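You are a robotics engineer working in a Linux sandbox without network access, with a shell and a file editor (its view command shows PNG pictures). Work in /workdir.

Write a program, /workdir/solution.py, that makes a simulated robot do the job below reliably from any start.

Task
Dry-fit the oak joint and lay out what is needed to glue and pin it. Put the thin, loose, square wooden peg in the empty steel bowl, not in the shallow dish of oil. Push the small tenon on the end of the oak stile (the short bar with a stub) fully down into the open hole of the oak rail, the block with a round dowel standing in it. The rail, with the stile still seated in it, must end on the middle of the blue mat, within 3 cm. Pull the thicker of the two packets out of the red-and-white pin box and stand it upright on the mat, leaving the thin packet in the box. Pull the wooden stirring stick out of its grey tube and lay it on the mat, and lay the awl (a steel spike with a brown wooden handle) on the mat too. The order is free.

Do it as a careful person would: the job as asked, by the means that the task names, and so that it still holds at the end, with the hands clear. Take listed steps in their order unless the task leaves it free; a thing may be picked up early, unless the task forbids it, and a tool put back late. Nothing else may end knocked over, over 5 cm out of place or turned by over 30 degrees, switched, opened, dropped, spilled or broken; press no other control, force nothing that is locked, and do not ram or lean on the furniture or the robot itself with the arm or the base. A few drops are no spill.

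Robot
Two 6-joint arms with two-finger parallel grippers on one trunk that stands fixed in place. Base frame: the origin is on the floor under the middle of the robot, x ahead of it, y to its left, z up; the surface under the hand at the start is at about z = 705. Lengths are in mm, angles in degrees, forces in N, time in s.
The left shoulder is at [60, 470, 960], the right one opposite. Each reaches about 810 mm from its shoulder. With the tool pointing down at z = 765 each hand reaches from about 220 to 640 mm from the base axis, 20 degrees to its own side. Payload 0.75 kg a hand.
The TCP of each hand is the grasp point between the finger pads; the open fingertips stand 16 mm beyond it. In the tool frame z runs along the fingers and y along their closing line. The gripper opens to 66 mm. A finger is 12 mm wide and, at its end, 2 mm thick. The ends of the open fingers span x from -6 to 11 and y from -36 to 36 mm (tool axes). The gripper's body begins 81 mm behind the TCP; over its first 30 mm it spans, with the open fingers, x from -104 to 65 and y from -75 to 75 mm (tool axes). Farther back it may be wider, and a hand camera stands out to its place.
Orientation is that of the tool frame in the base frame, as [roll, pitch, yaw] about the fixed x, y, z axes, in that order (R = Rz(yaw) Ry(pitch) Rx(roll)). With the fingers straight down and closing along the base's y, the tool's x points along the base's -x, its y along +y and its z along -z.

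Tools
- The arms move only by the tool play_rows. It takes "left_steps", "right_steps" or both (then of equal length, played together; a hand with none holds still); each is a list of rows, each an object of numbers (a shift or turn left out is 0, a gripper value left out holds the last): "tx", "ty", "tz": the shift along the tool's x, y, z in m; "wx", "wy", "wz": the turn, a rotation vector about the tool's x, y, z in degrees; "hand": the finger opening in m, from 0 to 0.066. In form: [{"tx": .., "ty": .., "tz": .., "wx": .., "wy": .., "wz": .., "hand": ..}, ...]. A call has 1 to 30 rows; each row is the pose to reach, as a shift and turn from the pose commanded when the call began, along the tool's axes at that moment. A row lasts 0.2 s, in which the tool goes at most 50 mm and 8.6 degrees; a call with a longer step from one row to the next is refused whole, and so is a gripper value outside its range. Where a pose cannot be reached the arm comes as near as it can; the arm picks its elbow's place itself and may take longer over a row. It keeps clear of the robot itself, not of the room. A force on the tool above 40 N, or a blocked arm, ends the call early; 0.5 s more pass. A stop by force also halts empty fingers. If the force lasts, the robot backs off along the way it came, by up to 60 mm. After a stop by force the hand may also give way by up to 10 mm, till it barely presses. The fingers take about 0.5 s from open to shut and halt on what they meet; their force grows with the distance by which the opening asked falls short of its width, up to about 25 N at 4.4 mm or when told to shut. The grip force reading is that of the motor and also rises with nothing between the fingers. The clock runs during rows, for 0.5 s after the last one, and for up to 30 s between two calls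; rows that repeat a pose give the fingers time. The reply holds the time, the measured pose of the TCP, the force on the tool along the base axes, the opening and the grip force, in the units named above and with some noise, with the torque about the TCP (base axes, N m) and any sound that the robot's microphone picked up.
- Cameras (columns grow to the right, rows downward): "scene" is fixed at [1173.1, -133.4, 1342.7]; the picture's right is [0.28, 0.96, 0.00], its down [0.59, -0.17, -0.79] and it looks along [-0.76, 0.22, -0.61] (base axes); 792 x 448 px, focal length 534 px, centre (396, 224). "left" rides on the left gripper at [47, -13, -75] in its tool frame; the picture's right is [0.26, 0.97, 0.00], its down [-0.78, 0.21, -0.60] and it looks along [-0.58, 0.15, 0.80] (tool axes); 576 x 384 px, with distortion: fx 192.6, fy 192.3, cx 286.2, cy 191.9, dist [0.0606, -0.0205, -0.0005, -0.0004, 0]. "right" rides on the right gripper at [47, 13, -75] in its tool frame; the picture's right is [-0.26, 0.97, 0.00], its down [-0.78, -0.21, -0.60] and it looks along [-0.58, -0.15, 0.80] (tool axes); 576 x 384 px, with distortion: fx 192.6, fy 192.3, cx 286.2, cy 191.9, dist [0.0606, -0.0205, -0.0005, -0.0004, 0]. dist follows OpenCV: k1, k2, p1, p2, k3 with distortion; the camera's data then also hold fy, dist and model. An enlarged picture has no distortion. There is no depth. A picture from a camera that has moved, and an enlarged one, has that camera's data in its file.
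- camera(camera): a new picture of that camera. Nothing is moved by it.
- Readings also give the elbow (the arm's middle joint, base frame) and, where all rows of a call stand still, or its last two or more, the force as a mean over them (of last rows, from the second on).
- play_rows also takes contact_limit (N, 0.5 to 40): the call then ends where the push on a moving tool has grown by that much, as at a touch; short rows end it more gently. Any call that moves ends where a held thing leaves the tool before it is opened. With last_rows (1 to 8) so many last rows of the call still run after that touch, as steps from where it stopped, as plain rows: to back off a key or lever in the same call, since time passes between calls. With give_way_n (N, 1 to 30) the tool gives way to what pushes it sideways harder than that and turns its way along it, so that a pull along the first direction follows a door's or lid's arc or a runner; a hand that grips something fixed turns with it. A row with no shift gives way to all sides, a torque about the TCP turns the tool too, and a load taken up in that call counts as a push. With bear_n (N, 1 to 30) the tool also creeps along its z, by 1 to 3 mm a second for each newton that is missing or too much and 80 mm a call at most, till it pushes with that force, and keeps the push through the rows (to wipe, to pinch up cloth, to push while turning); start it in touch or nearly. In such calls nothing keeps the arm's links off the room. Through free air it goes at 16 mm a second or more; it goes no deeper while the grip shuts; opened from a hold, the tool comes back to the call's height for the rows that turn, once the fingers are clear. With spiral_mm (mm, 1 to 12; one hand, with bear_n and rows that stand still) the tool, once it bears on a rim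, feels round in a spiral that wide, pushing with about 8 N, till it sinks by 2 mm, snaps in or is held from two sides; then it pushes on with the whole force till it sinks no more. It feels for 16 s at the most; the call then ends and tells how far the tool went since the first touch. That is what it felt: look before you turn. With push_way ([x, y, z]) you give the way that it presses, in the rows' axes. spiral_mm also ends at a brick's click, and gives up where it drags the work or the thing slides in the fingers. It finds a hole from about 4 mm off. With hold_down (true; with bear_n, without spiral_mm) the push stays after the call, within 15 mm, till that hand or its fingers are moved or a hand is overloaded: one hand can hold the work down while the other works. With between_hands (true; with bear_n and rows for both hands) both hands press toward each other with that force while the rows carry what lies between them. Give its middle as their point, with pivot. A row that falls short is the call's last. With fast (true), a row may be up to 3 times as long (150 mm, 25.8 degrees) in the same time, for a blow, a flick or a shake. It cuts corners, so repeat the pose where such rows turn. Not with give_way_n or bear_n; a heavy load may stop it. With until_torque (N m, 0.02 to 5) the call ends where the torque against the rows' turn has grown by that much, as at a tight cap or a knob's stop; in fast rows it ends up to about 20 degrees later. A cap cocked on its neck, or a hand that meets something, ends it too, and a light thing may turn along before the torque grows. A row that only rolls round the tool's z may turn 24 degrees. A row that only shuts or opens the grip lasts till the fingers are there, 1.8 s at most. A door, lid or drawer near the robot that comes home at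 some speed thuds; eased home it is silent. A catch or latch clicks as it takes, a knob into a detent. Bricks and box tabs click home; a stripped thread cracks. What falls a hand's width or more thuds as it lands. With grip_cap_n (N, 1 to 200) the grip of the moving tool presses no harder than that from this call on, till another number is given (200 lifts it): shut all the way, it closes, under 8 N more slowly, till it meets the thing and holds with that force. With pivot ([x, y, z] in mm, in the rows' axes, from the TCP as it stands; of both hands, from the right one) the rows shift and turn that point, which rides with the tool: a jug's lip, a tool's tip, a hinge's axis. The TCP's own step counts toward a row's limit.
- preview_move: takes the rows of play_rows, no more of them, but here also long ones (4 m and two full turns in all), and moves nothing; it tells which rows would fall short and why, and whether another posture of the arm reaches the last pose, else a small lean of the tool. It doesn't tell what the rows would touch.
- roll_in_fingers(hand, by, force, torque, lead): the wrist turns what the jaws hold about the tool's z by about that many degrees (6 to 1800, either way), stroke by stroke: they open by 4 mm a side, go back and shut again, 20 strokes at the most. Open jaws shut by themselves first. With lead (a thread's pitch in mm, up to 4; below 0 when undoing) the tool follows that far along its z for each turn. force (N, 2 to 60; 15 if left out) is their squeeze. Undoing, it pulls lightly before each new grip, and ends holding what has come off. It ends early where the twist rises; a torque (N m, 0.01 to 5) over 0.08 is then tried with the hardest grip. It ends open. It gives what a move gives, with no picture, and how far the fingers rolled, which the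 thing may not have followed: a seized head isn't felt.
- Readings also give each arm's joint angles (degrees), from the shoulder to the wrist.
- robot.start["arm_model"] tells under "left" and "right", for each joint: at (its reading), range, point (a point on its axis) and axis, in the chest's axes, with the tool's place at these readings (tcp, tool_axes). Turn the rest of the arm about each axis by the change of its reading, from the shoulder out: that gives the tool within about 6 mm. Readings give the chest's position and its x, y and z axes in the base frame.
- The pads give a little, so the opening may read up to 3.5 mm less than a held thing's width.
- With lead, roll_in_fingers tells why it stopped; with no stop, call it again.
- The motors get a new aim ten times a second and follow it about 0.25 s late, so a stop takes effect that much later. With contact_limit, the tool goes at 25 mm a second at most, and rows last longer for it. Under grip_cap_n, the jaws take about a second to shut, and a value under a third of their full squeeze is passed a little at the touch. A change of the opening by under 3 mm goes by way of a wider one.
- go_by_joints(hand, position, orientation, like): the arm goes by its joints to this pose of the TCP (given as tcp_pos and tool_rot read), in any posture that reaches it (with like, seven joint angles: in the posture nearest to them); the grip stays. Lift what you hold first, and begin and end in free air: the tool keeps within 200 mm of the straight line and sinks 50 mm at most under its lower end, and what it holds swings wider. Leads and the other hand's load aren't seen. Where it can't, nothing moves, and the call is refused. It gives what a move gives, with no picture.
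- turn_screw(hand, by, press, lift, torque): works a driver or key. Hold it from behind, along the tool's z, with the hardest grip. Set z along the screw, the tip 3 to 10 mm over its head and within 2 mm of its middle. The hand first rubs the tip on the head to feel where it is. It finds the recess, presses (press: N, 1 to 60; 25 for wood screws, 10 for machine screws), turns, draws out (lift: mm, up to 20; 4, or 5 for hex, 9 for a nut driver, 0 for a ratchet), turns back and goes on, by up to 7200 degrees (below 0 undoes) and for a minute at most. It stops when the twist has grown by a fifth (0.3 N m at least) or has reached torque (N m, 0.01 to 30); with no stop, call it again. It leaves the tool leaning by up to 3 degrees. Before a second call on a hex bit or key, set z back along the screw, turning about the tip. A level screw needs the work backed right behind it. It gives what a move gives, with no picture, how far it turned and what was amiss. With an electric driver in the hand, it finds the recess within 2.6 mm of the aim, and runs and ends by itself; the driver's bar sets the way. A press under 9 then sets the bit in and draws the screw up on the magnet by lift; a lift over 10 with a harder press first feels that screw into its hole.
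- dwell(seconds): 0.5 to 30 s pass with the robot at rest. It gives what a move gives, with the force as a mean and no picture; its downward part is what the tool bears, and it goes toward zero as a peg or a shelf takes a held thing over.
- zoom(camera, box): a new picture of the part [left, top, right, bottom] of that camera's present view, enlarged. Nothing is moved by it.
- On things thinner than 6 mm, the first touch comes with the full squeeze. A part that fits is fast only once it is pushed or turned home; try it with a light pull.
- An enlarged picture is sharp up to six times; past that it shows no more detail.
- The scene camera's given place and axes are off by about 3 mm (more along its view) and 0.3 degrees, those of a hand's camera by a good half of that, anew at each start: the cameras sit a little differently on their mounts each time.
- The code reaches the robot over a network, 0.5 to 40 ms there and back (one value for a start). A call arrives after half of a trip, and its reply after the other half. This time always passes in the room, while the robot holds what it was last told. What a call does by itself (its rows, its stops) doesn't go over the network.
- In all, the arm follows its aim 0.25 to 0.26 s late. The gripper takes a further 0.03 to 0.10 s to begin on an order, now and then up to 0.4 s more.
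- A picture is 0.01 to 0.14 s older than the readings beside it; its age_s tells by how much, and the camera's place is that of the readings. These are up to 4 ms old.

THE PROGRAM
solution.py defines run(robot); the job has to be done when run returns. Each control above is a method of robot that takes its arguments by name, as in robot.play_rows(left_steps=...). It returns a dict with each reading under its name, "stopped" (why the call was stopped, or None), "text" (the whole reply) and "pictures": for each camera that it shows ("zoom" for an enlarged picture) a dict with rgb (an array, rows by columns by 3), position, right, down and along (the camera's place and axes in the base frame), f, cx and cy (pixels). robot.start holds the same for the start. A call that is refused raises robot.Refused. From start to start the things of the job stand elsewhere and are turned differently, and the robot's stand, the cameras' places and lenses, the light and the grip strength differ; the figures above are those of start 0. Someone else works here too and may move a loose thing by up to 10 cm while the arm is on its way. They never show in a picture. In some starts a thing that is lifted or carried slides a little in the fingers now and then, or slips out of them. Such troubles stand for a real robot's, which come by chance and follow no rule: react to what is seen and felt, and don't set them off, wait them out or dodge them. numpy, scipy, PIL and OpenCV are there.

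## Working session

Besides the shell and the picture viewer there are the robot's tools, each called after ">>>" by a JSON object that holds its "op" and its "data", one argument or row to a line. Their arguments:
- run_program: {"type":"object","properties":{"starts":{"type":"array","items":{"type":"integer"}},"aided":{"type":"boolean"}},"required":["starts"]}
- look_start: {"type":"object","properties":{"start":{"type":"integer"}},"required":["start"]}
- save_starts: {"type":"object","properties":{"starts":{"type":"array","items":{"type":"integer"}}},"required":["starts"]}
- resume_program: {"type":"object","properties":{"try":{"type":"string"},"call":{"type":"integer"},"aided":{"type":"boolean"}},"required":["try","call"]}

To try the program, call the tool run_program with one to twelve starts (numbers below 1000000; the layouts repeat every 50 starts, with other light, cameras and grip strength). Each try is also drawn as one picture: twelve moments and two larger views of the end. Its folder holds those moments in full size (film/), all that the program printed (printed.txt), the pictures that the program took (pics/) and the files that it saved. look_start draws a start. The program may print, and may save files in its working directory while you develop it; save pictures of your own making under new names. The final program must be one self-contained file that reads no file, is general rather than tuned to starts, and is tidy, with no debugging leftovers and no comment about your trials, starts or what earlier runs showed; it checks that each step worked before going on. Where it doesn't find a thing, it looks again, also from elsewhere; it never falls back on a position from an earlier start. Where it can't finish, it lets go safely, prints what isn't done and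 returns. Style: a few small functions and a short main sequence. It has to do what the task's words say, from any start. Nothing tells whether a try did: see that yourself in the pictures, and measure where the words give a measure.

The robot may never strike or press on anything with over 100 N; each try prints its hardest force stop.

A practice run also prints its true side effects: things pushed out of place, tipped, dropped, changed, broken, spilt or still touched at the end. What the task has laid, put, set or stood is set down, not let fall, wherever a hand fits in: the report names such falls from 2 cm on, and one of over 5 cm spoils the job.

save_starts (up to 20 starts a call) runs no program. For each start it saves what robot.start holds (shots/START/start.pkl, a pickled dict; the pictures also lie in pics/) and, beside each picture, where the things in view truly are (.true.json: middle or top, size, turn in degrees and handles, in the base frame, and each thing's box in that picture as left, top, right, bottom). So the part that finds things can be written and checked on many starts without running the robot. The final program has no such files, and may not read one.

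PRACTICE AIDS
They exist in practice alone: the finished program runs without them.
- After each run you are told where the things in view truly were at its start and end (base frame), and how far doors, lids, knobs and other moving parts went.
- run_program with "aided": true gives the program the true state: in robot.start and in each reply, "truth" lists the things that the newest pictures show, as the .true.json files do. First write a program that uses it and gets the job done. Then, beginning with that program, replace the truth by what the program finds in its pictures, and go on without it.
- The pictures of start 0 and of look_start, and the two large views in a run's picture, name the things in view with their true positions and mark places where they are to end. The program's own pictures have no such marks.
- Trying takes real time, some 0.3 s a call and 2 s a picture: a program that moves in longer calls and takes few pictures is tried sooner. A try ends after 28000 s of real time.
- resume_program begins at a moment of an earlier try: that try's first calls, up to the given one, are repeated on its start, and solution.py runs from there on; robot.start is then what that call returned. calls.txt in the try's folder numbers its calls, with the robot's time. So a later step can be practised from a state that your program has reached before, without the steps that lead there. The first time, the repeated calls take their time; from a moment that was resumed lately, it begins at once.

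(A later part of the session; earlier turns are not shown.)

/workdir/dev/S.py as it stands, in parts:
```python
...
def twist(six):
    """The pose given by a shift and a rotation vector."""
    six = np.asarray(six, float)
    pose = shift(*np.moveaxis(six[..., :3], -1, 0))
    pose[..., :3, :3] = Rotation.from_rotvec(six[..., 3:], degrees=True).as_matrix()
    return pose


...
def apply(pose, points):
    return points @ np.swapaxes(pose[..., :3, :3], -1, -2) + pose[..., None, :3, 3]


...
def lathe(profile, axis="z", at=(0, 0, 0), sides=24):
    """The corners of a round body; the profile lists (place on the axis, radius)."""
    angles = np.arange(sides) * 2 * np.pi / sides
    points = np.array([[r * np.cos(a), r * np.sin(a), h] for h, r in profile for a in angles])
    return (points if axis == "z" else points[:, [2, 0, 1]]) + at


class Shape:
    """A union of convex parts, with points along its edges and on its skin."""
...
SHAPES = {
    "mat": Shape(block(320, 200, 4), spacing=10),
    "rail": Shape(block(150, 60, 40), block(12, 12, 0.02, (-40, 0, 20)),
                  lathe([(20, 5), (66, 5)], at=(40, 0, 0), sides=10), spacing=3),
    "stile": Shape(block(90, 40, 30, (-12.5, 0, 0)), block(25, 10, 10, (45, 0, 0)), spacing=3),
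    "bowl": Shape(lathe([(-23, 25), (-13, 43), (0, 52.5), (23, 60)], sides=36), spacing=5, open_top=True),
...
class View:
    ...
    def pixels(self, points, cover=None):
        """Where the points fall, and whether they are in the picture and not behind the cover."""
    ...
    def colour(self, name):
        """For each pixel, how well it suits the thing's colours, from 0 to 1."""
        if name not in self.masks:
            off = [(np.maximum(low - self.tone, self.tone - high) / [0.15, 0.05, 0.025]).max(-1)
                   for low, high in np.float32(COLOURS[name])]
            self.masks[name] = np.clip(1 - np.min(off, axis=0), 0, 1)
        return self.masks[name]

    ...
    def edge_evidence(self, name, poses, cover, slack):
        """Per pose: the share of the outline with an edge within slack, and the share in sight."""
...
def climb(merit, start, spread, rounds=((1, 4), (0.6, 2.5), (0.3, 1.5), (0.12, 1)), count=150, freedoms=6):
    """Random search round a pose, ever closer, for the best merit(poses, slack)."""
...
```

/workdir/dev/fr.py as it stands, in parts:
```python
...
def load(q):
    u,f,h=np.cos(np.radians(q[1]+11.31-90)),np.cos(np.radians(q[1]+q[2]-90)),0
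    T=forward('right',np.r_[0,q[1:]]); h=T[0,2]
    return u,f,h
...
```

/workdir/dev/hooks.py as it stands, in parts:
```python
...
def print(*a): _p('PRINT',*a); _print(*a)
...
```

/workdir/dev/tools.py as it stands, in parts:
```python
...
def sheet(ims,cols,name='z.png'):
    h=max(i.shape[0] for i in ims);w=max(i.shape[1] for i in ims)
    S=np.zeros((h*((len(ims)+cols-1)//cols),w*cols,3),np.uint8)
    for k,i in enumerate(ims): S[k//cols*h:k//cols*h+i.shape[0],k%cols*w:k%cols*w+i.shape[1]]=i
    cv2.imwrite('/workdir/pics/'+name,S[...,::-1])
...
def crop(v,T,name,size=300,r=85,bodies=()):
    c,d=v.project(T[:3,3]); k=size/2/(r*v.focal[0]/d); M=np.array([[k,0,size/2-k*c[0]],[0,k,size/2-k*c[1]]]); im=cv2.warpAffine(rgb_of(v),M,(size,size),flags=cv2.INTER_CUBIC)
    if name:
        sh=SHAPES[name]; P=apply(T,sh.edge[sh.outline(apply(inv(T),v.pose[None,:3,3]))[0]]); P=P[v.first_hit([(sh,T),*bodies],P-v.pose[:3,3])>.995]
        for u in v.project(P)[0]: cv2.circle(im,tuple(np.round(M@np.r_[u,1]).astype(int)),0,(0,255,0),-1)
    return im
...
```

```bash
cd /workdir; cat src/s5_plan.py src/s6_task.py
```

```text
# ---------------------------------------------------------------- choosing grips and places

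APPROACH = 55
NEVER = 1e6
# For each thing: (points to grip, turns of the closing line about its x, width there,
# how far the fingertips go past the point, extra cost).
HOLDS = {
    "peg": [([(0, 0, 0), (-10, 0, 0), (10, 0, 0)], span(0, 270, 90), 10, (3, 1), 0)],
    "rail": [([(0, 0, 6), (-10, 0, 6), (10, 0, 6)], [0], 60, (16, 10), 0)],
    "stile": [([(-12, 0, 0), (-25, 0, 0), (-38, 0, 0)], [0, 180], 40, (12, 7), 0),
              ([(-12, 0, 0), (-25, 0, 0), (-38, 0, 0)], [90, 270], 30, (15, 7), 0)],
    "packet": [([(x, 0, z) for x in span(-36, 36, 12) for z in (35, 22)], [0], 44, (12, 7, 3), 0)],
    "stick": [([(x, 0, 0) for x in (0, -30, 30, -55, 55, -75, 75)], [0, 180], 16, (7, 2), 0)],
    "awl": [([(-35, 0, 0), (-45, 0, 0)], span(-45, 45, 15), 36, (15, 9, 3), 0)],
}
BALANCE = {"peg": (0, 0.02), "rail": (0, 0.15), "stile": (-12, 0.03), "packet": (0, 0.08),
           "stick": (0, 0.02), "awl": (-35, 0.03)}


@lru_cache(maxsize=None)
def grips(name):
    """The ways to grip a thing, as arrays: the tool's pose in its axes, its width, and a cost."""
    found, (balance, lever) = [], BALANCE[name]
    for points, rolls, width, depths, extra in HOLDS[name]:
        for point, roll, yaw, lean, depth in product(points, rolls, (0, 180), span(-60, 60, 10), depths):
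            pose = shift(*point) @ turn("x", roll) @ tool_pose((0, 0, 0), yaw, lean) @ shift(-3, 0, depth - 16)
            found.append((pose, width, extra + lever * abs(point[0] - balance) + 4 * (1 - depth / depths[0])))
    return [np.array(column) for column in zip(*found)]


def opening(width):
    return int(min(width + 18, WIDE_OPEN))


def squeeze_cost(room, ample):
    """Nothing for ample room, more as it gets tight, and NEVER for a touch."""
    return np.where(room < 0.5, NEVER, 5 * np.maximum(1 - room / ample, 0) ** 2)


def posture_cost(world, side, poses, gap):
    """How awkward the tool poses are for an arm; NEVER if out of reach or too near the bench or the robot."""
    joints = world.readings_for(side, poses)
    cost = np.where(leeway(joints) < 0.5, NEVER, 8 / (np.maximum(leeway(joints), 0) + 2))
    cost += 6 * (1 + poses[..., 2, 2]) + (joints[..., 3] / 90) ** 2 + (joints[..., 5] / 120) ** 2
    shape, chosen = hand_shape(gap), cost < NEVER
    points = np.vstack([shape.corners, shape.edge[::3]])
    x, z = (poses[chosen][:, axis] @ np.c_[points, np.ones(len(points))].T for axis in (0, 2))
    beam = np.maximum(x - 170, abs(z - 813) - 20).min(1)
    cost[chosen] += squeeze_cost(beam - 12, 20) + squeeze_cost(z[:, points[:, 2] < 0].min(1) - TABLE - 10, 15)
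    cost[chosen] += NEVER * (z.min(1) < world.height(poses[chosen][:, :3, 3]) + 0.5)
    return cost


def crowding(clouds, pose, gap):
    """How tight it is for the hand among the point clouds, at the pose and on its way in."""
    poses = inv(pose @ shift(z=np.array([0, -20, -APPROACH])))
    near = [cloud for cloud in clouds if norm(cloud[::20] - pose[:3, 3], axis=1).min() < 260]
    return sum(squeeze_cost(hand_shape(gap).distance(apply(poses, cloud).reshape(-1, 3)), 10) for cloud in near)


def clouds(world, *without):
    return [apply(pose, shape.points[::2]) for shape, pose in world.bodies("mat", *without)]


def cheapest(costs, extra, count=1, limit=250):
    """The (total, index) pairs with the least sum of a known cost and a slowly computed extra one."""
    best = []
    for index in np.argsort(costs)[:limit]:
        if costs[index] >= (best[-1][0] if len(best) == count else NEVER):
            break
        best = sorted(best + [(costs[index] + extra(index), index)])[:count]
    return [pair for pair in best if pair[0] < NEVER]


def spaced(world, name, poses):
    """The poses that leave room between a thing and the others, and what they cost."""
    others = cKDTree(np.vstack(clouds(world, name))[:, :2])
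    outline = np.vstack([SHAPES[name].corners[::4], SHAPES[name].skin[:40]])
    room = others.query(apply(poses, outline)[..., :2], distance_upper_bound=60)[0].min(1)
    return poses[room > 12], squeeze_cost(room[room > 12], 60)


def mat_margin(world, name, poses):
    """How far inside the mat's edges a thing would lie."""
    corners = apply(inv(world.pose("mat")) @ poses, SHAPES[name].corners)
    return ([160, 100] - abs(corners[..., :2])).min((-1, -2))


def goals(world, name):
    """The poses in which a thing may end, and what they cost."""
    yaws = turn("z", span(0, 345, 15))
    if name == "stile":
        return world.pose("rail") @ SEATS, np.zeros(len(SEATS))
    if name == "peg":
        poses = chain(shift(*world.pose("bowl")[:2, 3], TABLE + 9), yaws, resting(name))
        return poses, np.zeros(len(poses))
    top = shift(*world.pose("mat")[:2, 3], TABLE + 4) @ turn("z", heading(world.pose("mat")))
    if name == "rail":
        poses, costs = spaced(world, name, chain(top, grid((-8, 0, 8), (-8, 0, 8)), yaws, resting(name)))
        mortises = (poses @ MORTISE)[:, :3, 3]
        return poses, (costs + 0.3 * norm((poses - top)[:, :2, 3], axis=1)
                       + 0.1 * (norm(mortises - shoulder("right"), axis=1) - norm(top[:3, 3] - shoulder("right")) + 40))
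    poses = chain(top, grid(span(-140, 140, 14), span(-84, 84, 14)), yaws)
    poses = poses[mat_margin(world, name, poses @ resting(name)[0]) > 8]
    poses, crowded = spaced(world, name, poses)
    costs = crowded + squeeze_cost(mat_margin(world, name, poses), 25)
    return chain(poses, resting(name)), np.repeat(costs, len(resting(name)))


def sample(count, most):
    return np.random.default_rng(0).permutation(count)[:most]


def stopovers(world, name):
    """Free places on the bench from which a thing can be taken to its goal, and what that would cost."""
    poses, costs = spaced(world, name, chain(grid(span(290, 530, 30), span(-300, 150, 30), TABLE), turn("z", span(0, 330, 30))))
    footprint = apply(poses, block(*np.ptp(SHAPES[name].corners, axis=0) + 50))[..., :2]
    bare = cKDTree(BENCH_POINTS[world.bare, :2]).query(footprint)[0].max(1) < 14
    chosen = np.flatnonzero(bare)[np.argsort(costs[bare])[:500]]
    rests, (ends, end_costs), (holds, widths, hold_costs) = resting(name), goals(world, name), grips(name)
    poses, some = chain(poses[chosen], rests[:1] if name == "awl" else rests), sample(len(ends), 200)
    onward = np.full(len(poses), NEVER)
    for side in SIDES:
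        gap, tried = opening(widths.max()), sample(len(holds), 400)
        last = (posture_cost(world, side, ends[some, None] @ holds[tried], gap) + end_costs[some, None]).min(0) + hold_costs[tried]
        best = np.argsort(last)[:min(60, (last < NEVER).sum())]
        if len(best):
            onward = np.minimum(onward, (posture_cost(world, side, poses[:, None] @ holds[tried[best]], gap) + last[best]).min(1))
    onward = np.repeat(onward.reshape(len(chosen), -1), len(rests) if name == "awl" else 1, axis=1)
    costs = (onward + costs[chosen, None]).ravel()
    poses = chain(poses, inv(rests[0]) @ rests) if name == "awl" else poses
    return poses[costs < NEVER], costs[costs < NEVER]


def placing(world, side, name, holds, gaps, hold_costs, ends, end_costs):
    """The cheapest pair of a grip and an end pose, as (cost, index of the grip, end pose); or None."""
    some = sample(len(ends), 150000 // len(holds))
    hands = ends[some, None] @ holds
    costs = posture_cost(world, side, hands, int(max(gaps))) + end_costs[some, None] + hold_costs
    others = clouds(world, name)
    for cost, index in cheapest(costs.ravel(), lambda k: crowding(others, hands.reshape(-1, 4, 4)[k], gaps[k % len(holds)])):
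        return cost, index % len(holds), ends[some[index // len(holds)]]


def picking(world, side, name):
    """The best grips that an arm can take on a thing where it is, as (cost, index) pairs."""
    holds, widths, costs = grips(name)
    hands, everything = world.pose(name) @ holds, clouds(world)
    for width in np.unique(widths):
        reach = [posture_cost(world, side, hands @ step, opening(width)) for step in (np.eye(4), shift(z=-APPROACH))]
        costs = costs + np.where(widths == width, reach[0] + NEVER * (reach[1] >= NEVER), 0)
    return cheapest(costs, lambda k: crowding(everything, hands[k], opening(widths[k])), 100, 400)


def choose_grip(world, name):
    """The arm, the grip and the thing's width there, to take it to its goal or else to a stopover."""
    holds, widths, _ = grips(name)
    picks = {side: picking(world, side, name) for side in SIDES}
    for targets in (goals, stopovers):
        ends, plans = targets(world, name), []
        for side in (side for side in SIDES if picks[side] and len(ends[0])):
            costs, chosen = (np.array(column) for column in zip(*picks[side]))
            plan = placing(world, side, name, holds[chosen], [opening(w) for w in widths[chosen]], costs, *ends)
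            plans += [(plan[0], side, chosen[plan[1]])] if plan else []
        if plans:
            _, side, index = min(plans)
            return side, holds[index], widths[index]
    raise Setback(f"no arm can take the {name}")


def choose_place(world, side, name, gap):
    """Where to set down the held thing, and whether that is its goal."""
    hold = inv(world.pose(name)) @ world.pose(side)
    for targets in (goals, stopovers):
        ends = targets(world, name)
        plan = len(ends[0]) and placing(world, side, name, hold[None], [gap], 0, *ends)
        if plan:
            return plan[2], targets is goals
    raise Setback(f"there is no place to set down the {name}")


# ---------------------------------------------------------------- the work

ORDER = ("peg", "rail", "packet", "stick", "awl", "stile")
DESTINATION = {"peg": "bowl", "stile": "rail"}
LIFT = {"packet": 100, "stick": 135}
BENCH_PARTS = [block(330, 380, 130, (x, y, TABLE + 55)) for x in (370, 640) for y in (-170, 190)]
LOOKOUTS = [("right", (340, -170, 1010)), ("left", (380, 170, 1030)), ("left", (540, 290, 1000)),
            ("right", (480, -220, 960)), ("right", (300, -60, 930)), ("left", (440, 120, 960))]
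ATTEMPTS = 6


class Worker:
    """Looks for the things and moves them with both arms."""

    def __init__(self, robot):
        self.world = World(robot)
        self.arms = {side: Arm(self.world, side) for side in SIDES}
        for arm in self.arms.values():
            arm.reset_aim()

    def arm(self, side):
        """One arm to work with, after the other has got out of its way."""
        self.arms[SIDES[side == "left"]].park()
        return self.arms[side]

    def park(self):
        for arm in self.arms.values():
            arm.park()

    def search(self, names, lookouts=0):
        """Look over the bench, from ever more places, until the things are known."""
        world, views = self.world, []
        for stage in range(len(LOOKOUTS) + 1):
            if stage > lookouts and all(name in world.things for name in names):
                return
            if stage == 0:
                self.park()
                views += [world.look("scene", part) for part in BENCH_PARTS]
            else:
                side, point = LOOKOUTS[stage - 1]
                self.arm(side).travel(tool_pose(point), WIDE_OPEN)
                views += [world.look(side), world.look(side, block(200, 300, 1, (point[0] + 60, point[1], TABLE)))]
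            for name in SHAPES:
                if name in names and name not in world.things:
                    world.find(name, views)

    def need(self, *names):
        missing = [name for name in names if name not in self.world.things]
        if missing:
            self.search(missing)
        if not all(name in self.world.things for name in names):
            raise Setback("not found: " + ", ".join(name for name in names if name not in self.world.things))

    def watch(self, side, names, cameras):
        """Look closely at things; raise a setback if one has gone from its place."""
        world = self.world
        views = [world.look(camera, world.surroundings(*names)) for camera in cameras]
        for name in names:
            if not world.track(name, views) and world.holder(name) is None:
                del world.things[name]
                raise Setback(f"the {name} isn't where it was")

    def pick_up(self, name):
        world = self.world
        side, hold, width = choose_grip(world, name)
        arm, planned = self.arm(side), world.pose(name)
        arm.travel(planned @ hold @ shift(z=-APPROACH), WIDE_OPEN)
        world.look(side)
        self.watch(side, [name], [side])
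        if norm(between(planned @ hold, world.pose(name) @ hold)) > 25:
            raise Setback(f"the {name} has moved")
        above = shift(z=-np.ptp(apply(inv(hold), SHAPES[name].corners)[:, 2]).clip(15, 35))
        arm.slide(world.pose(name) @ hold @ above)
        arm.settle(world.pose(name) @ hold @ above, 1.5)
        self.watch(side, [name], [side])
        arm.fingers(opening(width))
        arm.settle(world.pose(name) @ hold @ above)
        arm.slide(world.pose(name) @ hold, 5)
        miss = arm.settle(world.pose(name) @ hold, 1.2)
        gap = arm.fingers(0)
        if not width - 7 < gap < width + 4:
            arm.fingers(opening(width))
            arm.slide(arm.pose @ shift(z=-APPROACH))
            raise Setback(f"the fingers missed the {name}")
        grip = inv(arm.pose) @ world.pose(name) @ hold
        world.put(name, arm.pose @ twist(between(np.eye(4), grip) * [1, 0, 1, 0, 1, 0]) @ inv(hold), IN_FINGERS, side)
        way = world.pose(name)[:3, 0] * np.sign(world.pose(name)[2, 0])
        way = way if way[2] > 0.9 else np.array([0, 0, 1])
        arm.slide(shift(*way * LIFT.get(name, 50)) @ arm.pose)
        self.check_hold(arm, name, width)
        return arm, width

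    def check_hold(self, arm, name, width):
        """Make sure that the thing is still in the fingers, and see how it sits there."""
        if self.world.gap[arm.side] < width - 7:
            del self.world.things[name]
            raise Setback(f"the {name} has slipped out of the fingers")
        self.watch(arm.side, [name], [arm.side, "scene"])

    def hand_for(self, arm, name, pose):
        """The pose of the hand that puts the held thing at the pose."""
        return pose @ inv(self.world.pose(name)) @ arm.pose

    def set_down(self, arm, name, width):
        world = self.world
        pose, final = choose_place(world, arm.side, name, opening(width))
        base = DESTINATION.get(name, "mat")
        offset = inv(world.pose(base)) @ pose
        arm.travel(self.hand_for(arm, name, shift(z=APPROACH) @ pose))
        self.check_hold(arm, name, width)
        if final:
            self.watch(arm.side, [base], [arm.side])
            pose = world.pose(base) @ offset if name == "stile" else shift(*(world.pose(base) @ offset - pose)[:2, 3]) @ pose
        if final and name == "stile":
            self.insert(arm, offset)
        else:
            arm.slide(self.hand_for(arm, name, shift(z=12) @ pose))
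            arm.settle(self.hand_for(arm, name, shift(z=12) @ pose), 1.5)
            arm.slide(self.hand_for(arm, name, shift(z=-1) @ pose), 4)
        arm.fingers(opening(width))
        world.put(name, world.pose("rail") @ offset if final and name == "stile" else pose, LEANING)
        arm.slide(arm.pose @ shift(z=-APPROACH))
        arm.fingers(WIDE_OPEN)
        self.watch(arm.side, [name], [arm.side])

    def insert(self, arm, seat):
        world = self.world

        def hand(height):
            return self.hand_for(arm, "stile", shift(z=height) @ world.pose("rail") @ seat)

        arm.slide(hand(TENON_LENGTH + 8))
        for _ in range(4):
            arm.settle(hand(TENON_LENGTH + 8))
            self.watch(arm.side, ["stile", "rail"], [arm.side, "scene"])
            if norm(between(arm.pose, hand(TENON_LENGTH + 8))) < 1:
                break
        arm.slide(hand(TENON_LENGTH - 8), 3)
        arm.slide(hand(-6), 4)

    def done(self, name):
        world = self.world
        base = DESTINATION.get(name, "mat")
        if name not in world.things or base not in world.things or world.holder(name):
            return False
        pose = inv(world.pose(base)) @ world.pose(name)
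        if name == "peg":
            return norm(pose[:2, 3]) < 35 and pose[2, 3] < 10
        if name == "stile":
            return pose[2, 0] < -0.98 and norm(pose[:2, 3] - MORTISE[:2, 3]) < 5 and pose[2, 3] < SEATS[0, 2, 3] + 2
        if name == "rail":
            return norm(pose[:2, 3]) < 22
        return mat_margin(world, name, world.pose(name)) > 0

    def move(self, name):
        self.need(name, DESTINATION.get(name, "mat"))
        arm, width = self.pick_up(name)
        self.set_down(arm, name, width)


def run(robot):
    worker = Worker(robot)
    worker.search(SHAPES, lookouts=2)
    for name in ORDER:
        for _ in range(ATTEMPTS):
            if worker.done(name):
                break
            try:
                worker.move(name)
            except Setback as reason:
                print(reason)
                if any(worker.world.held(side) for side in SIDES):
                    return
    worker.park()
    print("not done:", [name for name in ORDER if not worker.done(name)])
```

```bash
cd /workdir/dev; cat tools.py hooks.py mk.py t_plan.py c5.py; ls; ls ../runs; ls ../shots | head -50 | tr '\n' ' '
```

```text
import json,pickle,cv2,numpy as np,glob,time
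src=''.join(open(f).read() for f in sorted(glob.glob('/workdir/src/s[0-9]_*.py')))
open('/workdir/dev/S.py','w').write(src)
from S import *
np.set_printoptions(precision=1,suppress=True,linewidth=170)
exec(open('/workdir/dev/common.py').read())
def sheet(ims,cols,name='z.png'):
    h=max(i.shape[0] for i in ims);w=max(i.shape[1] for i in ims)
    S=np.zeros((h*((len(ims)+cols-1)//cols),w*cols,3),np.uint8)
    for k,i in enumerate(ims): S[k//cols*h:k//cols*h+i.shape[0],k%cols*w:k%cols*w+i.shape[1]]=i
    cv2.imwrite('/workdir/pics/'+name,S[...,::-1])
def start_truth(s):
    return truth_poses([t for c in('scene','left','right') for t in json.load(open(f'/workdir/shots/{s}/pics/000_{c}.true.json'))['things']])
class Fake:
    def __init__(s,n): s.start=pickle.load(open(f'/workdir/shots/{n}/start.pkl','rb'))
    def camera(s,camera): return {'pictures':{camera:s.start['pictures'][camera]}}
def plot(pts,title='',size=(440,300)):
    """pts: (x,y,colour)"""
    im=np.full((size[1],size[0],3),255,np.uint8); P=np.array([p[:2] for p in pts]); lo,hi=P.min(0),P.max(0); lo,hi=lo-.05*(hi-lo),hi+.05*(hi-lo)
    f=lambda x,y:(int(35+(x-lo[0])/(hi[0]-lo[0])*(size[0]-40)),int(size[1]-18-(y-lo[1])/(hi[1]-lo[1])*(size[1]-25)))
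    for a in(0,1):
        st=10**np.floor(np.log10((hi-lo)[a]/3)); st*=1 if (hi-lo)[a]/st<8 else 2 if (hi-lo)[a]/st<16 else 5
        for v in np.arange(np.ceil(lo[a]/st),hi[a]/st)*st:
            p,q=(f(v,lo[1]),f(v,hi[1])) if a==0 else (f(lo[0],v),f(hi[0],v)); cv2.line(im,p,q,(215,215,215)); cv2.putText(im,f'{v:.4g}',(p[0]-10,p[1]+13) if a==0 else (1,p[1]+4),0,.36,(0,0,0))
    for x,y,c in pts: cv2.circle(im,f(x,y),2,c,-1)
    cv2.putText(im,title,(45,14),0,.5,(0,120,0)); return im
def load_pic(run,n):
    f=glob.glob(f'/workdir/runs/{run}/pics/{n:03d}_*.png')[0]; d=json.load(open(f[:-4]+'.json')); d['rgb']=cv2.imread(f)[...,::-1].copy(); return d
class Replay:
    """feeds a recorded run to a World"""
    def __init__(s,run):
        d=f'/workdir/runs/{run}/'; s.log=pickle.load(open(d+'log.pkl','rb')); s.start=pickle.load(open(d+'start.pkl','rb')); s.truth=truth_poses(s.start.get('truth',[])); s.fresh={}
    def camera(s,**k): return s.now
    zoom=camera
    def looks(s,w):
        for n,k,kw,r in s.log:
            s.n=n
            if 'left_tcp_pos' in r:
                b=dict(w.tool); w.read(r)
                for side in SIDES: w.loosen(side,np.exp(-norm(between(b[side],w.tool[side])*[1,1,1,4,4,4])/150))
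            if r.get('pictures') and k in('camera','zoom'):
                s.now={'pictures':{c:dict(p,rgb=cv2.imdecode(p['rgb'],1)) for c,p in r['pictures'].items()}}; s.fresh=truth_poses(r.get('truth',[])); s.truth.update(s.fresh)
                yield kw['camera']
def rgb_of(v): return (np.clip(cv2.cvtColor(v.lab/np.float32([1,1.5,1.5]),cv2.COLOR_Lab2RGB),0,1)*255).astype(np.uint8)
def crop(v,T,name,size=300,r=85,bodies=()):
    c,d=v.project(T[:3,3]); k=size/2/(r*v.focal[0]/d); M=np.array([[k,0,size/2-k*c[0]],[0,k,size/2-k*c[1]]]); im=cv2.warpAffine(rgb_of(v),M,(size,size),flags=cv2.INTER_CUBIC)
    if name:
        sh=SHAPES[name]; P=apply(T,sh.edge[sh.outline(apply(inv(T),v.pose[None,:3,3]))[0]]); P=P[v.first_hit([(sh,T),*bodies],P-v.pose[:3,3])>.995]
        for u in v.project(P)[0]: cv2.circle(im,tuple(np.round(M@np.r_[u,1]).astype(int)),0,(0,255,0),-1)
    return im
G1=[f'007_start{s}' for s in (1,2,3,6,7,9,13,18,19,32)]


# ================= dev hooks
import time as _time, pickle as _pickle, traceback as _tb
np.set_printoptions(precision=1,suppress=True,linewidth=200)
#COMMON
class _Rec:
    def __init__(s,r): s.r=r; s.start=r.start; s.Refused=r.Refused; s.n=0; s.log=[]; s.truth={}; s.t=0; s.last=r.start; s.fresh={}
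    def __getattr__(s,k):
        def f(**kw):
            r=getattr(s.r,k)(**kw); s.n+=1
            if 'left_tcp_pos' in r: s.t=r.get('time',s.t); s.last=r
            s.fresh=truth_poses(r['truth']) if r.get('truth') else {}
            s.truth.update(s.fresh)
            s.log.append((s.n,k,kw if k!='play_rows' else {a:(b[-1] if isinstance(b,list) else b) for a,b in kw.items()},{a:b if a!='pictures' else {c:dict(p,rgb=cv2.imencode('.png',p['rgb'])[1]) for c,p in b.items()} for a,b in r.items()}))
            return r
        return f
def _wrap(cls,name,after):
    old=getattr(cls,name) if cls else globals()[name]
    def new(*a,**k):
        t=_time.process_time(); r=old(*a,**k); after(r,_time.process_time()-t,*a,**k); return r
    setattr(cls,name,new) if cls else globals().__setitem__(name,new)
_F=[]
def _p(*a):
    if not _F: _F.append(open('dbg.txt','w'))
    _print(f'[{_R.n} {_R.t:.0f}s]',*a,file=_F[0],flush=True)
_print=print
def print(*a): _p('PRINT',*a); _print(*a)
def _err(w,n):
    T=_R.fresh.get(n)
    if T is None or n not in w.things: return ''
    return str((w.pose(n)-T)[:3,3])
def _look(v,t,w,cam,pts=None):
    _p('look',cam,f'f{v.focal[0]:.0f} {t:.1f}s',' '.join(f'{n[:5]}:{a:.2f}/{b:.2f}{_err(w,n)}' for n,(a,b) in v.support.items() if b>.15))
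    cv2.imwrite(f'o{_R.n:03d}_{cam}.jpg',draw(v,w,False)[...,::-1],[1,88])
_wrap(World,'look',_look)
_wrap(None,'best_pose',lambda r,t,n,*a:_p('  best',n,f'{r[0]:.2f}',r[1][:3,3],f'{heading(r[1]):.0f} {t:.1f}s',(r[1]-_R.truth[n])[:3,3] if n in _R.truth else ''))
_wrap(World,'track',lambda r,t,w,n,vs:_p('  track',n,r,'%.2f/%.2f'%w.check(n,vs),w.pose(n)[:3,3],_err(w,n),'inhand '+str(between(np.eye(4),inv(w.pose(n))@w.pose(w.holder(n)))) if w.holder(n) else '',f'{t:.1f}s'))
def _lean(T): return f'{T[:3,3]} lean {np.degrees(np.arccos(-T[2,2])):.0f} toward {np.degrees(np.arctan2(T[1,2],T[0,2])):.0f} x {heading(T):.0f}'
_wrap(None,'choose_grip',lambda r,t,w,n:_p('GRIP',n,r[0],_lean(w.pose(n)@r[1]),'q',w.readings_for(r[0],w.pose(n)@r[1]),'site',r[1][:3,3],f'{t:.1f}s'))
_wrap(None,'choose_place',lambda r,t,w,s,n,g:_p('PLACE',n,r[1],r[0][:3,3],f'{heading(r[0]):.0f}','hand',_lean(r[0]@inv(w.pose(n))@w.pose(s)),f'{t:.1f}s'))
def _mv(tag):
    def f(r,t,a,pose,*x,**k): _p('   ',tag,a.side,'miss',(a.pose-pose)[:3,3],between(a.pose,pose)[3:],'at',a.pose[:3,3],'lead',a.aim-a.joints,'F',_R.last[a.side+'_contact_force'],f'{t:.1f}s' if t>.5 else '')
    return f
for _n in('travel','slide','settle'): _wrap(Arm,_n,_mv(_n))
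_wrap(Arm,'fingers',lambda r,t,a,g:_p('    fingers',g,'->',r))
_run=run
def run(robot):
    global _R
    _R=_Rec(robot); t=_time.process_time()
    try: _run(_R)
    except Exception: print(_tb.format_exc())
    _pickle.dump(_R.log,open('log.pkl','wb')); _pickle.dump(robot.start,open('start.pkl','wb'))
    print('calls',_R.n,'sim',_R.t,'cpu',round(_time.process_time()-t))
import glob,sys
src=''.join(open(f).read() for f in sorted(glob.glob('/workdir/src/s[0-9]_*.py')))
if 'final' not in sys.argv:
    src+=open('/workdir/dev/hooks.py').read().replace('#COMMON',open('/workdir/dev/common.py').read())
    for a in sys.argv[1:]: src+='\n'+(open(a).read() if a.endswith('.py') else a)+'\n'
open('/workdir/solution.py','w').write(src)
compile(src,'s','exec'); print(src.count('\n'),'lines')
from tools import *
import sys
def lean(T): return f'lean {np.degrees(np.arccos(-T[2,2])):.0f}>{np.degrees(np.arctan2(T[1,2],T[0,2])):.0f}'
def setup(s):
    w=World(Fake(s)); T=start_truth(s)
    for n in T: w.put(n,T[n])
    P=BENCH_POINTS; w.bare=(P[:,0]>T['mat'][0,3]-322)&(w.height(P)==TABLE)
    for side in SIDES: w.joints[side]=backward(side,Arm(w,side).home)
    return w
if __name__=='__main__':
  for s in map(int,sys.argv[1:]):
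    w=setup(s); t=time.time(); out=f'{s}:'
    for n in ORDER:
        if n not in w.things or DESTINATION.get(n,'mat') not in w.things: out+=f' {n} unseen'; continue
        out+=f'\n   {n}'
        for k in range(3):
            try:
                side,hold,width=choose_grip(w,n); H=w.pose(n)@hold
                w.joints[side]=w.readings_for(side,H); w.put(n,w.pose(n),IN_FINGERS,side)
                pose,final=choose_place(w,side,n,opening(width))
                out+=f' | {side[0]} {lean(H)} {hold[:3,3].round()} -> {pose[:2,3].round()} y{heading(pose):.0f} {lean(pose@hold)}'
                w.put(n,pose@(inv(turn("x",np.degrees(np.arctan2(pose[2,1],pose[2,2])))) if n=='awl' else np.eye(4))); w.joints[side]=backward(side,Arm(w,side).home)
                if final: break
            except Setback as e: out+=f' **{e}**'; break
    print(out,f'{time.time()-t:.0f}s',flush=True)
from tools import *
import fr
D=[d for r in G1 for d in fr.data(r)]
for j in range(6):
    for sg in(-1,1):
        R=[(np.r_[1,np.sin(np.radians(np.cumsum(q[[1,2,4]])+[11.31,0,0]))],l[j]) for s,q,l,dq,g,n in D if 1<dq[j]*sg<9]
        A,b=np.array([r[0] for r in R]),np.array([r[1] for r in R]); cols={1:[0,1,2],2:[0,2]}.get(j,[0]); x=np.linalg.lstsq(A[:,cols],b,rcond=None)[0]; print(j,sg,len(b),x.round(2).tolist(),round((A[:,cols]@x-b).std(),2))
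ims=[];keep=[]
for run in G1:
    R=Replay(run); w=World(R); vs=[]
    for k,cam in enumerate(R.looks(w)):
        v=View(cam,next(iter(R.now['pictures'].values())),w.benches); w.aim(v)
        if k==4: break
    T=R.truth['awl']; cov=[v.cover([])]
    sc,P=climb(lambda ps,sl:support('awl',ps,[v],cov,sl)[0],T,level_spread(4))
    im=crop(v,P,'awl',340,75); cv2.putText(im,f'{run[4:]} {sc:.2f} f{v.focal[0]:.0f}',(5,15),0,.5,(255,0,0)); ims.append(im); keep.append((v,P))
sheet(ims,4); pickle.dump(keep,open('/tmp/awl.pkl','wb'))
S.py
a1.py
a2.py
a3.py
a4.py
a5.py
a6.py
a7.py
b1.py
c1.py
c2.py
c3.py
c4.py
c5.py
common.py
fr.py
g1.py
hooks.py
mk.py
p1.py
p2.py
plib.py
t_plan.py
tools.py
vis0.py
003_start0
004_start0
005_start1
006_start0
007_start1
007_start13
007_start18
007_start19
007_start2
007_start3
007_start32
007_start6
007_start7
007_start9
0 1 10 11 12 13 14 15 16 17 18 19 2 20 21 22 23 24 25 26 27 28 29 3 30 31 32 33 34 35 36 37 38 39 4 5 6 7 8 9 
```

```bash
cd /workdir/dev; cat common.py; python3 - <<'E'
import json
d=json.load(open('/workdir/shots/0/pics/000_scene.true.json'))
for t in d['things']: print(json.dumps(t))
print([k for k in d])
E
nproc; free -g
```

```text
NAMES={'square oak peg':'peg','steel parts dish':'bowl','tenoned oak stile':'stile','dowelled oak rail':'rail','thick pin packet':'packet','thin pin packet':'thin packet','stirring stick':'stick','marking awl':'awl','stick holder':'tube','panel pin box':'box','non-slip mat':'mat'}
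def truth_poses(things):
    W={}
    for t in things:
        if t['name']=='top side of the mat': W['mat']=shift(*t['top'])@shift(0,0,-2)@turn('z',90)
        n=NAMES.get(t['name'])
        if not n: continue
        off={'rail':180,'mat':180,'awl':90}.get(n,90)
        W[n]=shift(*t['centre'])@turn('z',t['yaw']+off)
        if n=='stick': W[n]=shift(*t['centre'])@turn('y',90+t['tilt'])
        if n=='awl': W[n]=W[n]@turn('y',-2)
    return W
def draw(v,w,robot=True):
    im=(np.clip(cv2.cvtColor(v.lab/np.float32([1,1.5,1.5]),cv2.COLOR_Lab2RGB),0,1)*255).astype(np.uint8)
    B=w.bodies(); eye=v.pose[:3,3]
    for k,(sh,T) in enumerate(B+(v.bodies if robot else [])):
        keep=sh.outline(apply(inv(T),eye[None]))[0]; P=apply(T,sh.edge[keep])
        P=P[v.pixels(P)[1]&(v.first_hit(B+v.bodies,P-eye)>.995)]
        for u in v.project(P)[0]: cv2.circle(im,tuple(np.round(u).astype(int)),0 if k<len(B) else 2,(0,255,0) if k<len(B) else (255,0,255),-1)
    return im
{"name": "square oak peg", "centre": [278.0, -131.0, 750.0], "size": [10.0, 10.0, 60.0], "yaw": -86.0, "tilt": 90, "foot_top_z": [745.0, 755.0], "box": [263, 184, 273, 205]}
{"name": "steel parts dish", "centre": [355.0, 65.0, 728.0], "size": [120.0, 117.0, 46.0], "yaw": 18.0, "tilt": 0, "foot_top_z": [705.0, 751.0], "box": [344, 182, 406, 228]}
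{"name": "tenoned oak stile", "centre": [322.0, -230.0, 720.0], "size": [40.0, 30.0, 115.0], "yaw": -90.0, "tilt": 90, "foot_top_z": [705.0, 735.0], "box": [206, 203, 232, 250]}
{"name": "rail mortise", "top": [289.0, -142.0, 717.0], "size": [12.0, 12.0], "yaw": -90.0}
{"name": "dowelled oak rail", "centre": [289.0, -102.0, 725.0], "size": [150.0, 60.0, 40.0], "yaw": -90.0, "tilt": 0, "foot_top_z": [705.0, 745.0], "box": [244, 183, 326, 228]}
{"name": "top side of the mat", "top": [580.0, -160.0, 709.0], "size": [320.0, 200.0], "yaw": -90.0}
{"name": "thick pin packet", "centre": [578.0, 114.0, 752.0], "size": [44.0, 90.0, 86.0], "yaw": -90.0, "tilt": 0, "foot_top_z": [709.0, 795.0], "box": [418, 231, 463, 293]}
{"name": "stirring stick", "centre": [435.0, 240.0, 808.0], "size": [16.0, 6.0, 200.0], "yaw": -90.0, "tilt": 9, "foot_top_z": [709.0, 907.0], "box": [475, 137, 493, 181]}
{"name": "marking awl", "centre": [711.0, 263.0, 725.0], "size": [38.0, 130.0, 38.0], "yaw": -164.0, "tilt": 2, "foot_top_z": [704.0, 746.0], "box": [525, 298, 593, 344]}
{"name": "stick holder", "centre": [420.0, 240.0, 760.0], "size": [48.0, 48.0, 110.0], "yaw": -90.0, "tilt": 0, "foot_top_z": [705.0, 815.0], "box": [458, 168, 489, 230]}
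{"name": "tight dowel", "centre": [289.0, -62.0, 761.0], "moves": "slides", "axis": [0.0, 0.0, -1.0], "now": 0.0, "shut_open": [0.0, 20.0], "box": [300, 175, 307, 195]}
{"name": "thin pin packet", "centre": [610.0, 75.0, 763.0], "size": [20.0, 70.0, 108.0], "yaw": -90.0, "tilt": 0, "foot_top_z": [709.0, 817.0], "box": [410, 241, 437, 296]}
{"name": "panel pin box", "centre": [590.0, 100.0, 742.0], "size": [85.0, 130.0, 75.0], "yaw": -90.0, "tilt": 0, "foot_top_z": [705.0, 780.0], "box": [396, 239, 474, 331]}
{"name": "non-slip mat", "centre": [580.0, -160.0, 707.0], "size": [320.0, 200.0, 4.0], "yaw": -90.0, "tilt": 0, "foot_top_z": [705.0, 709.0], "box": [159, 264, 388, 405]}
['time_s', 'things']
2
               total        used        free      shared  buff/cache   available
Mem:               3           0           3           0           0           3
Swap:              0           0           0
```

View /workdir/start0/pics/000_scene.png

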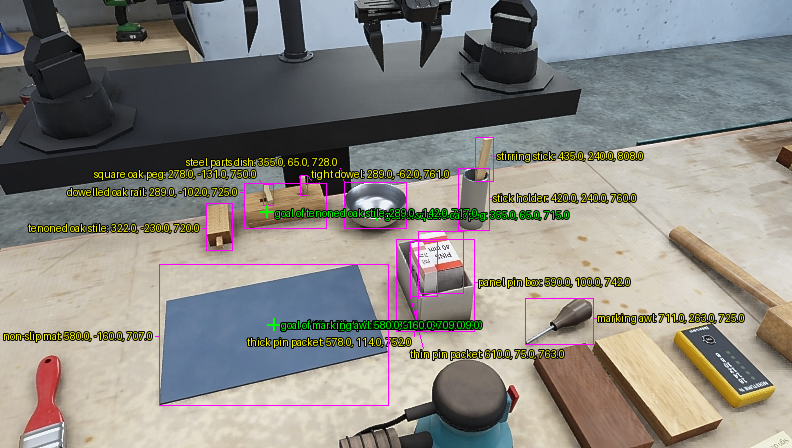

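View /workdir/pics/z.png

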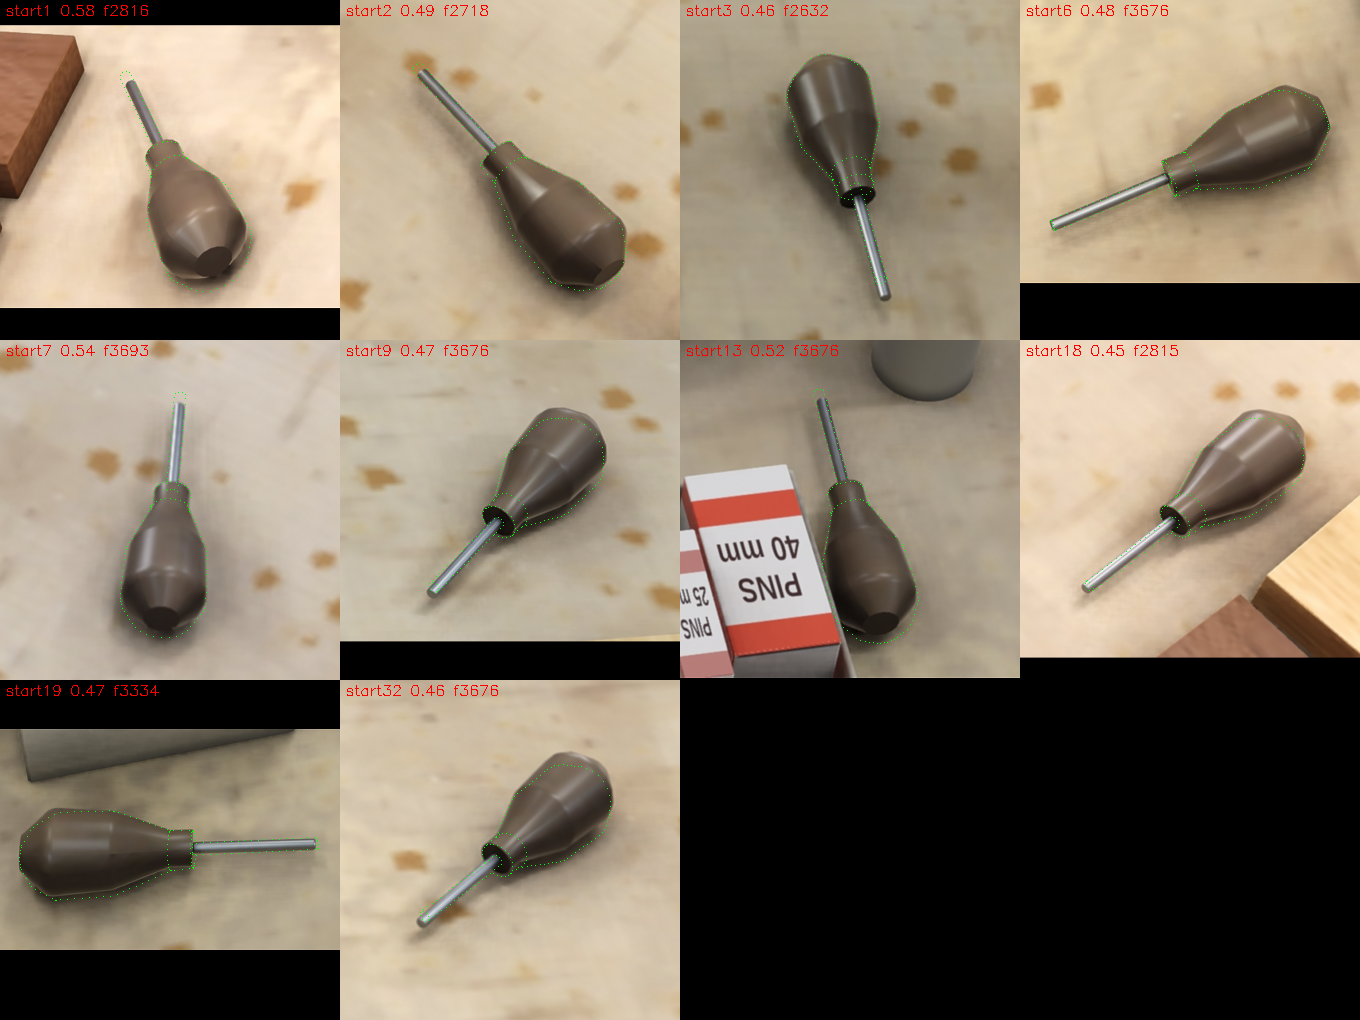

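```bash
cd /workdir/dev; cat > c6.py <<'E'
from tools import *
K=pickle.load(open('/tmp/awl.pkl','rb'))
def mk(p):
    r0,x1,r1,x2,r2,x3,r3,x4,xt,rs=p
    return Shape(lathe([(-65,r0),(x1,r1),(x2,r2),(x3,r3)],'x'),lathe([(x3,r3),(x4,r3)],'x'),lathe([(x4,rs),(xt,rs)],'x',sides=8),spacing=2)
def sc(v,ps,sl=0.5):
    e=v.edge_evidence('awl',ps,None,sl); return e[0]/np.maximum(e[1],.1)
p=np.array([7,-53,19,-25,16.5,0,7.5,10,65,2.5]); P=[k[1] for k in K]
for it in range(3):
    SHAPES['awl']=mk(p)
    for i,(v,_) in enumerate(K):
        s,P[i]=climb(lambda ps,sl:sc(v,ps,sl),P[i],lambda T,n:T@twist(n*[2,2,2,0,3,2]),((1,2),(.6,1.2),(.3,.7),(.15,.5),(.07,.4)),300)
    def tot(q):
        SHAPES['awl']=mk(q); return np.mean([sc(v,T[None],.4)[0] for (v,_),T in zip(K,P)])
    best=tot(p)
    for st in(1.5,.7,.3):
        for j in range(len(p)):
            for d in(st,-st):
                q=p.copy(); q[j]+=d*(2 if j in(1,3,5) else 1 if j!=9 else .3); t=tot(q)
                if t>best: best,p=t,q
    print(p,round(best,3),'tilt',np.array([np.degrees(np.arcsin(T[2,0])) for T in P]))
SHAPES['awl']=mk(p)
sheet([crop(v,T,'awl',270,70) for (v,_),T in zip(K,P)],5)
for (v,_),T in zip(K,P):
    pts=apply(T,SHAPES['awl'].skin); h=SHAPES['awl'].skin[:,0]<5
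    t=v.tone[v.pixels(pts[h])[0]]; print(np.percentile(t,[10,50,90],axis=0).T.round(2).tolist() if 0 else [[round(float(x),2) for x in r] for r in np.percentile(t,[10,50,90],axis=0).T], round(float(v.colour('awl')[v.pixels(pts[h])[0]].mean()),2))
E
python3 c6.py
```

```text
[  7.4 -53.   18.2 -25.   16.5   0.    7.5  10.   65.    2.5] 0.691 tilt [-1.5 -1.8 -3.7 -1.6  1.6 -3.7 -4.6 -3.4 -1.7 -3. ]
[  7.4 -53.   18.2 -25.6  16.5   0.    7.5  10.   65.    2.5] 0.717 tilt [-0.3 -4.5 -4.4 -4.  -4.2 -3.8 -4.7 -3.6 -1.5 -4.3]
[  7.4 -53.   18.2 -25.6  16.5   0.    7.5  10.   64.3   2.4] 0.721 tilt [-1.4 -5.1 -4.6 -5.5 -4.8 -3.7 -4.6 -3.3 -1.6 -4.3]
[[-1.32, -0.71, -0.51], [0.11, 0.15, 0.18], [0.0, 0.04, 0.07]] 0.96
[[-1.38, -0.72, -0.34], [0.05, 0.13, 0.18], [-0.0, 0.03, 0.08]] 0.87
[[-1.04, -0.65, -0.29], [-0.07, 0.05, 0.12], [-0.01, 0.04, 0.08]] 0.82
[[-1.45, -0.76, -0.42], [-0.01, 0.09, 0.15], [0.0, 0.04, 0.09]] 0.91
[[-1.42, -0.68, -0.44], [0.01, 0.07, 0.12], [0.01, 0.05, 0.08]] 0.94
[[-1.27, -0.7, -0.39], [-0.03, 0.08, 0.13], [0.01, 0.04, 0.09]] 0.94
[[-1.57, -0.85, -0.54], [0.02, 0.09, 0.15], [0.01, 0.04, 0.08]] 0.86
[[-1.29, -0.58, -0.22], [-0.06, 0.08, 0.23], [0.02, 0.05, 0.09]] 0.85
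[[-1.42, -0.76, -0.45], [-0.01, 0.08, 0.12], [-0.01, 0.04, 0.09]] 0.88
[[-1.39, -0.68, -0.31], [-0.05, 0.05, 0.11], [0.02, 0.05, 0.09]] 0.88
```

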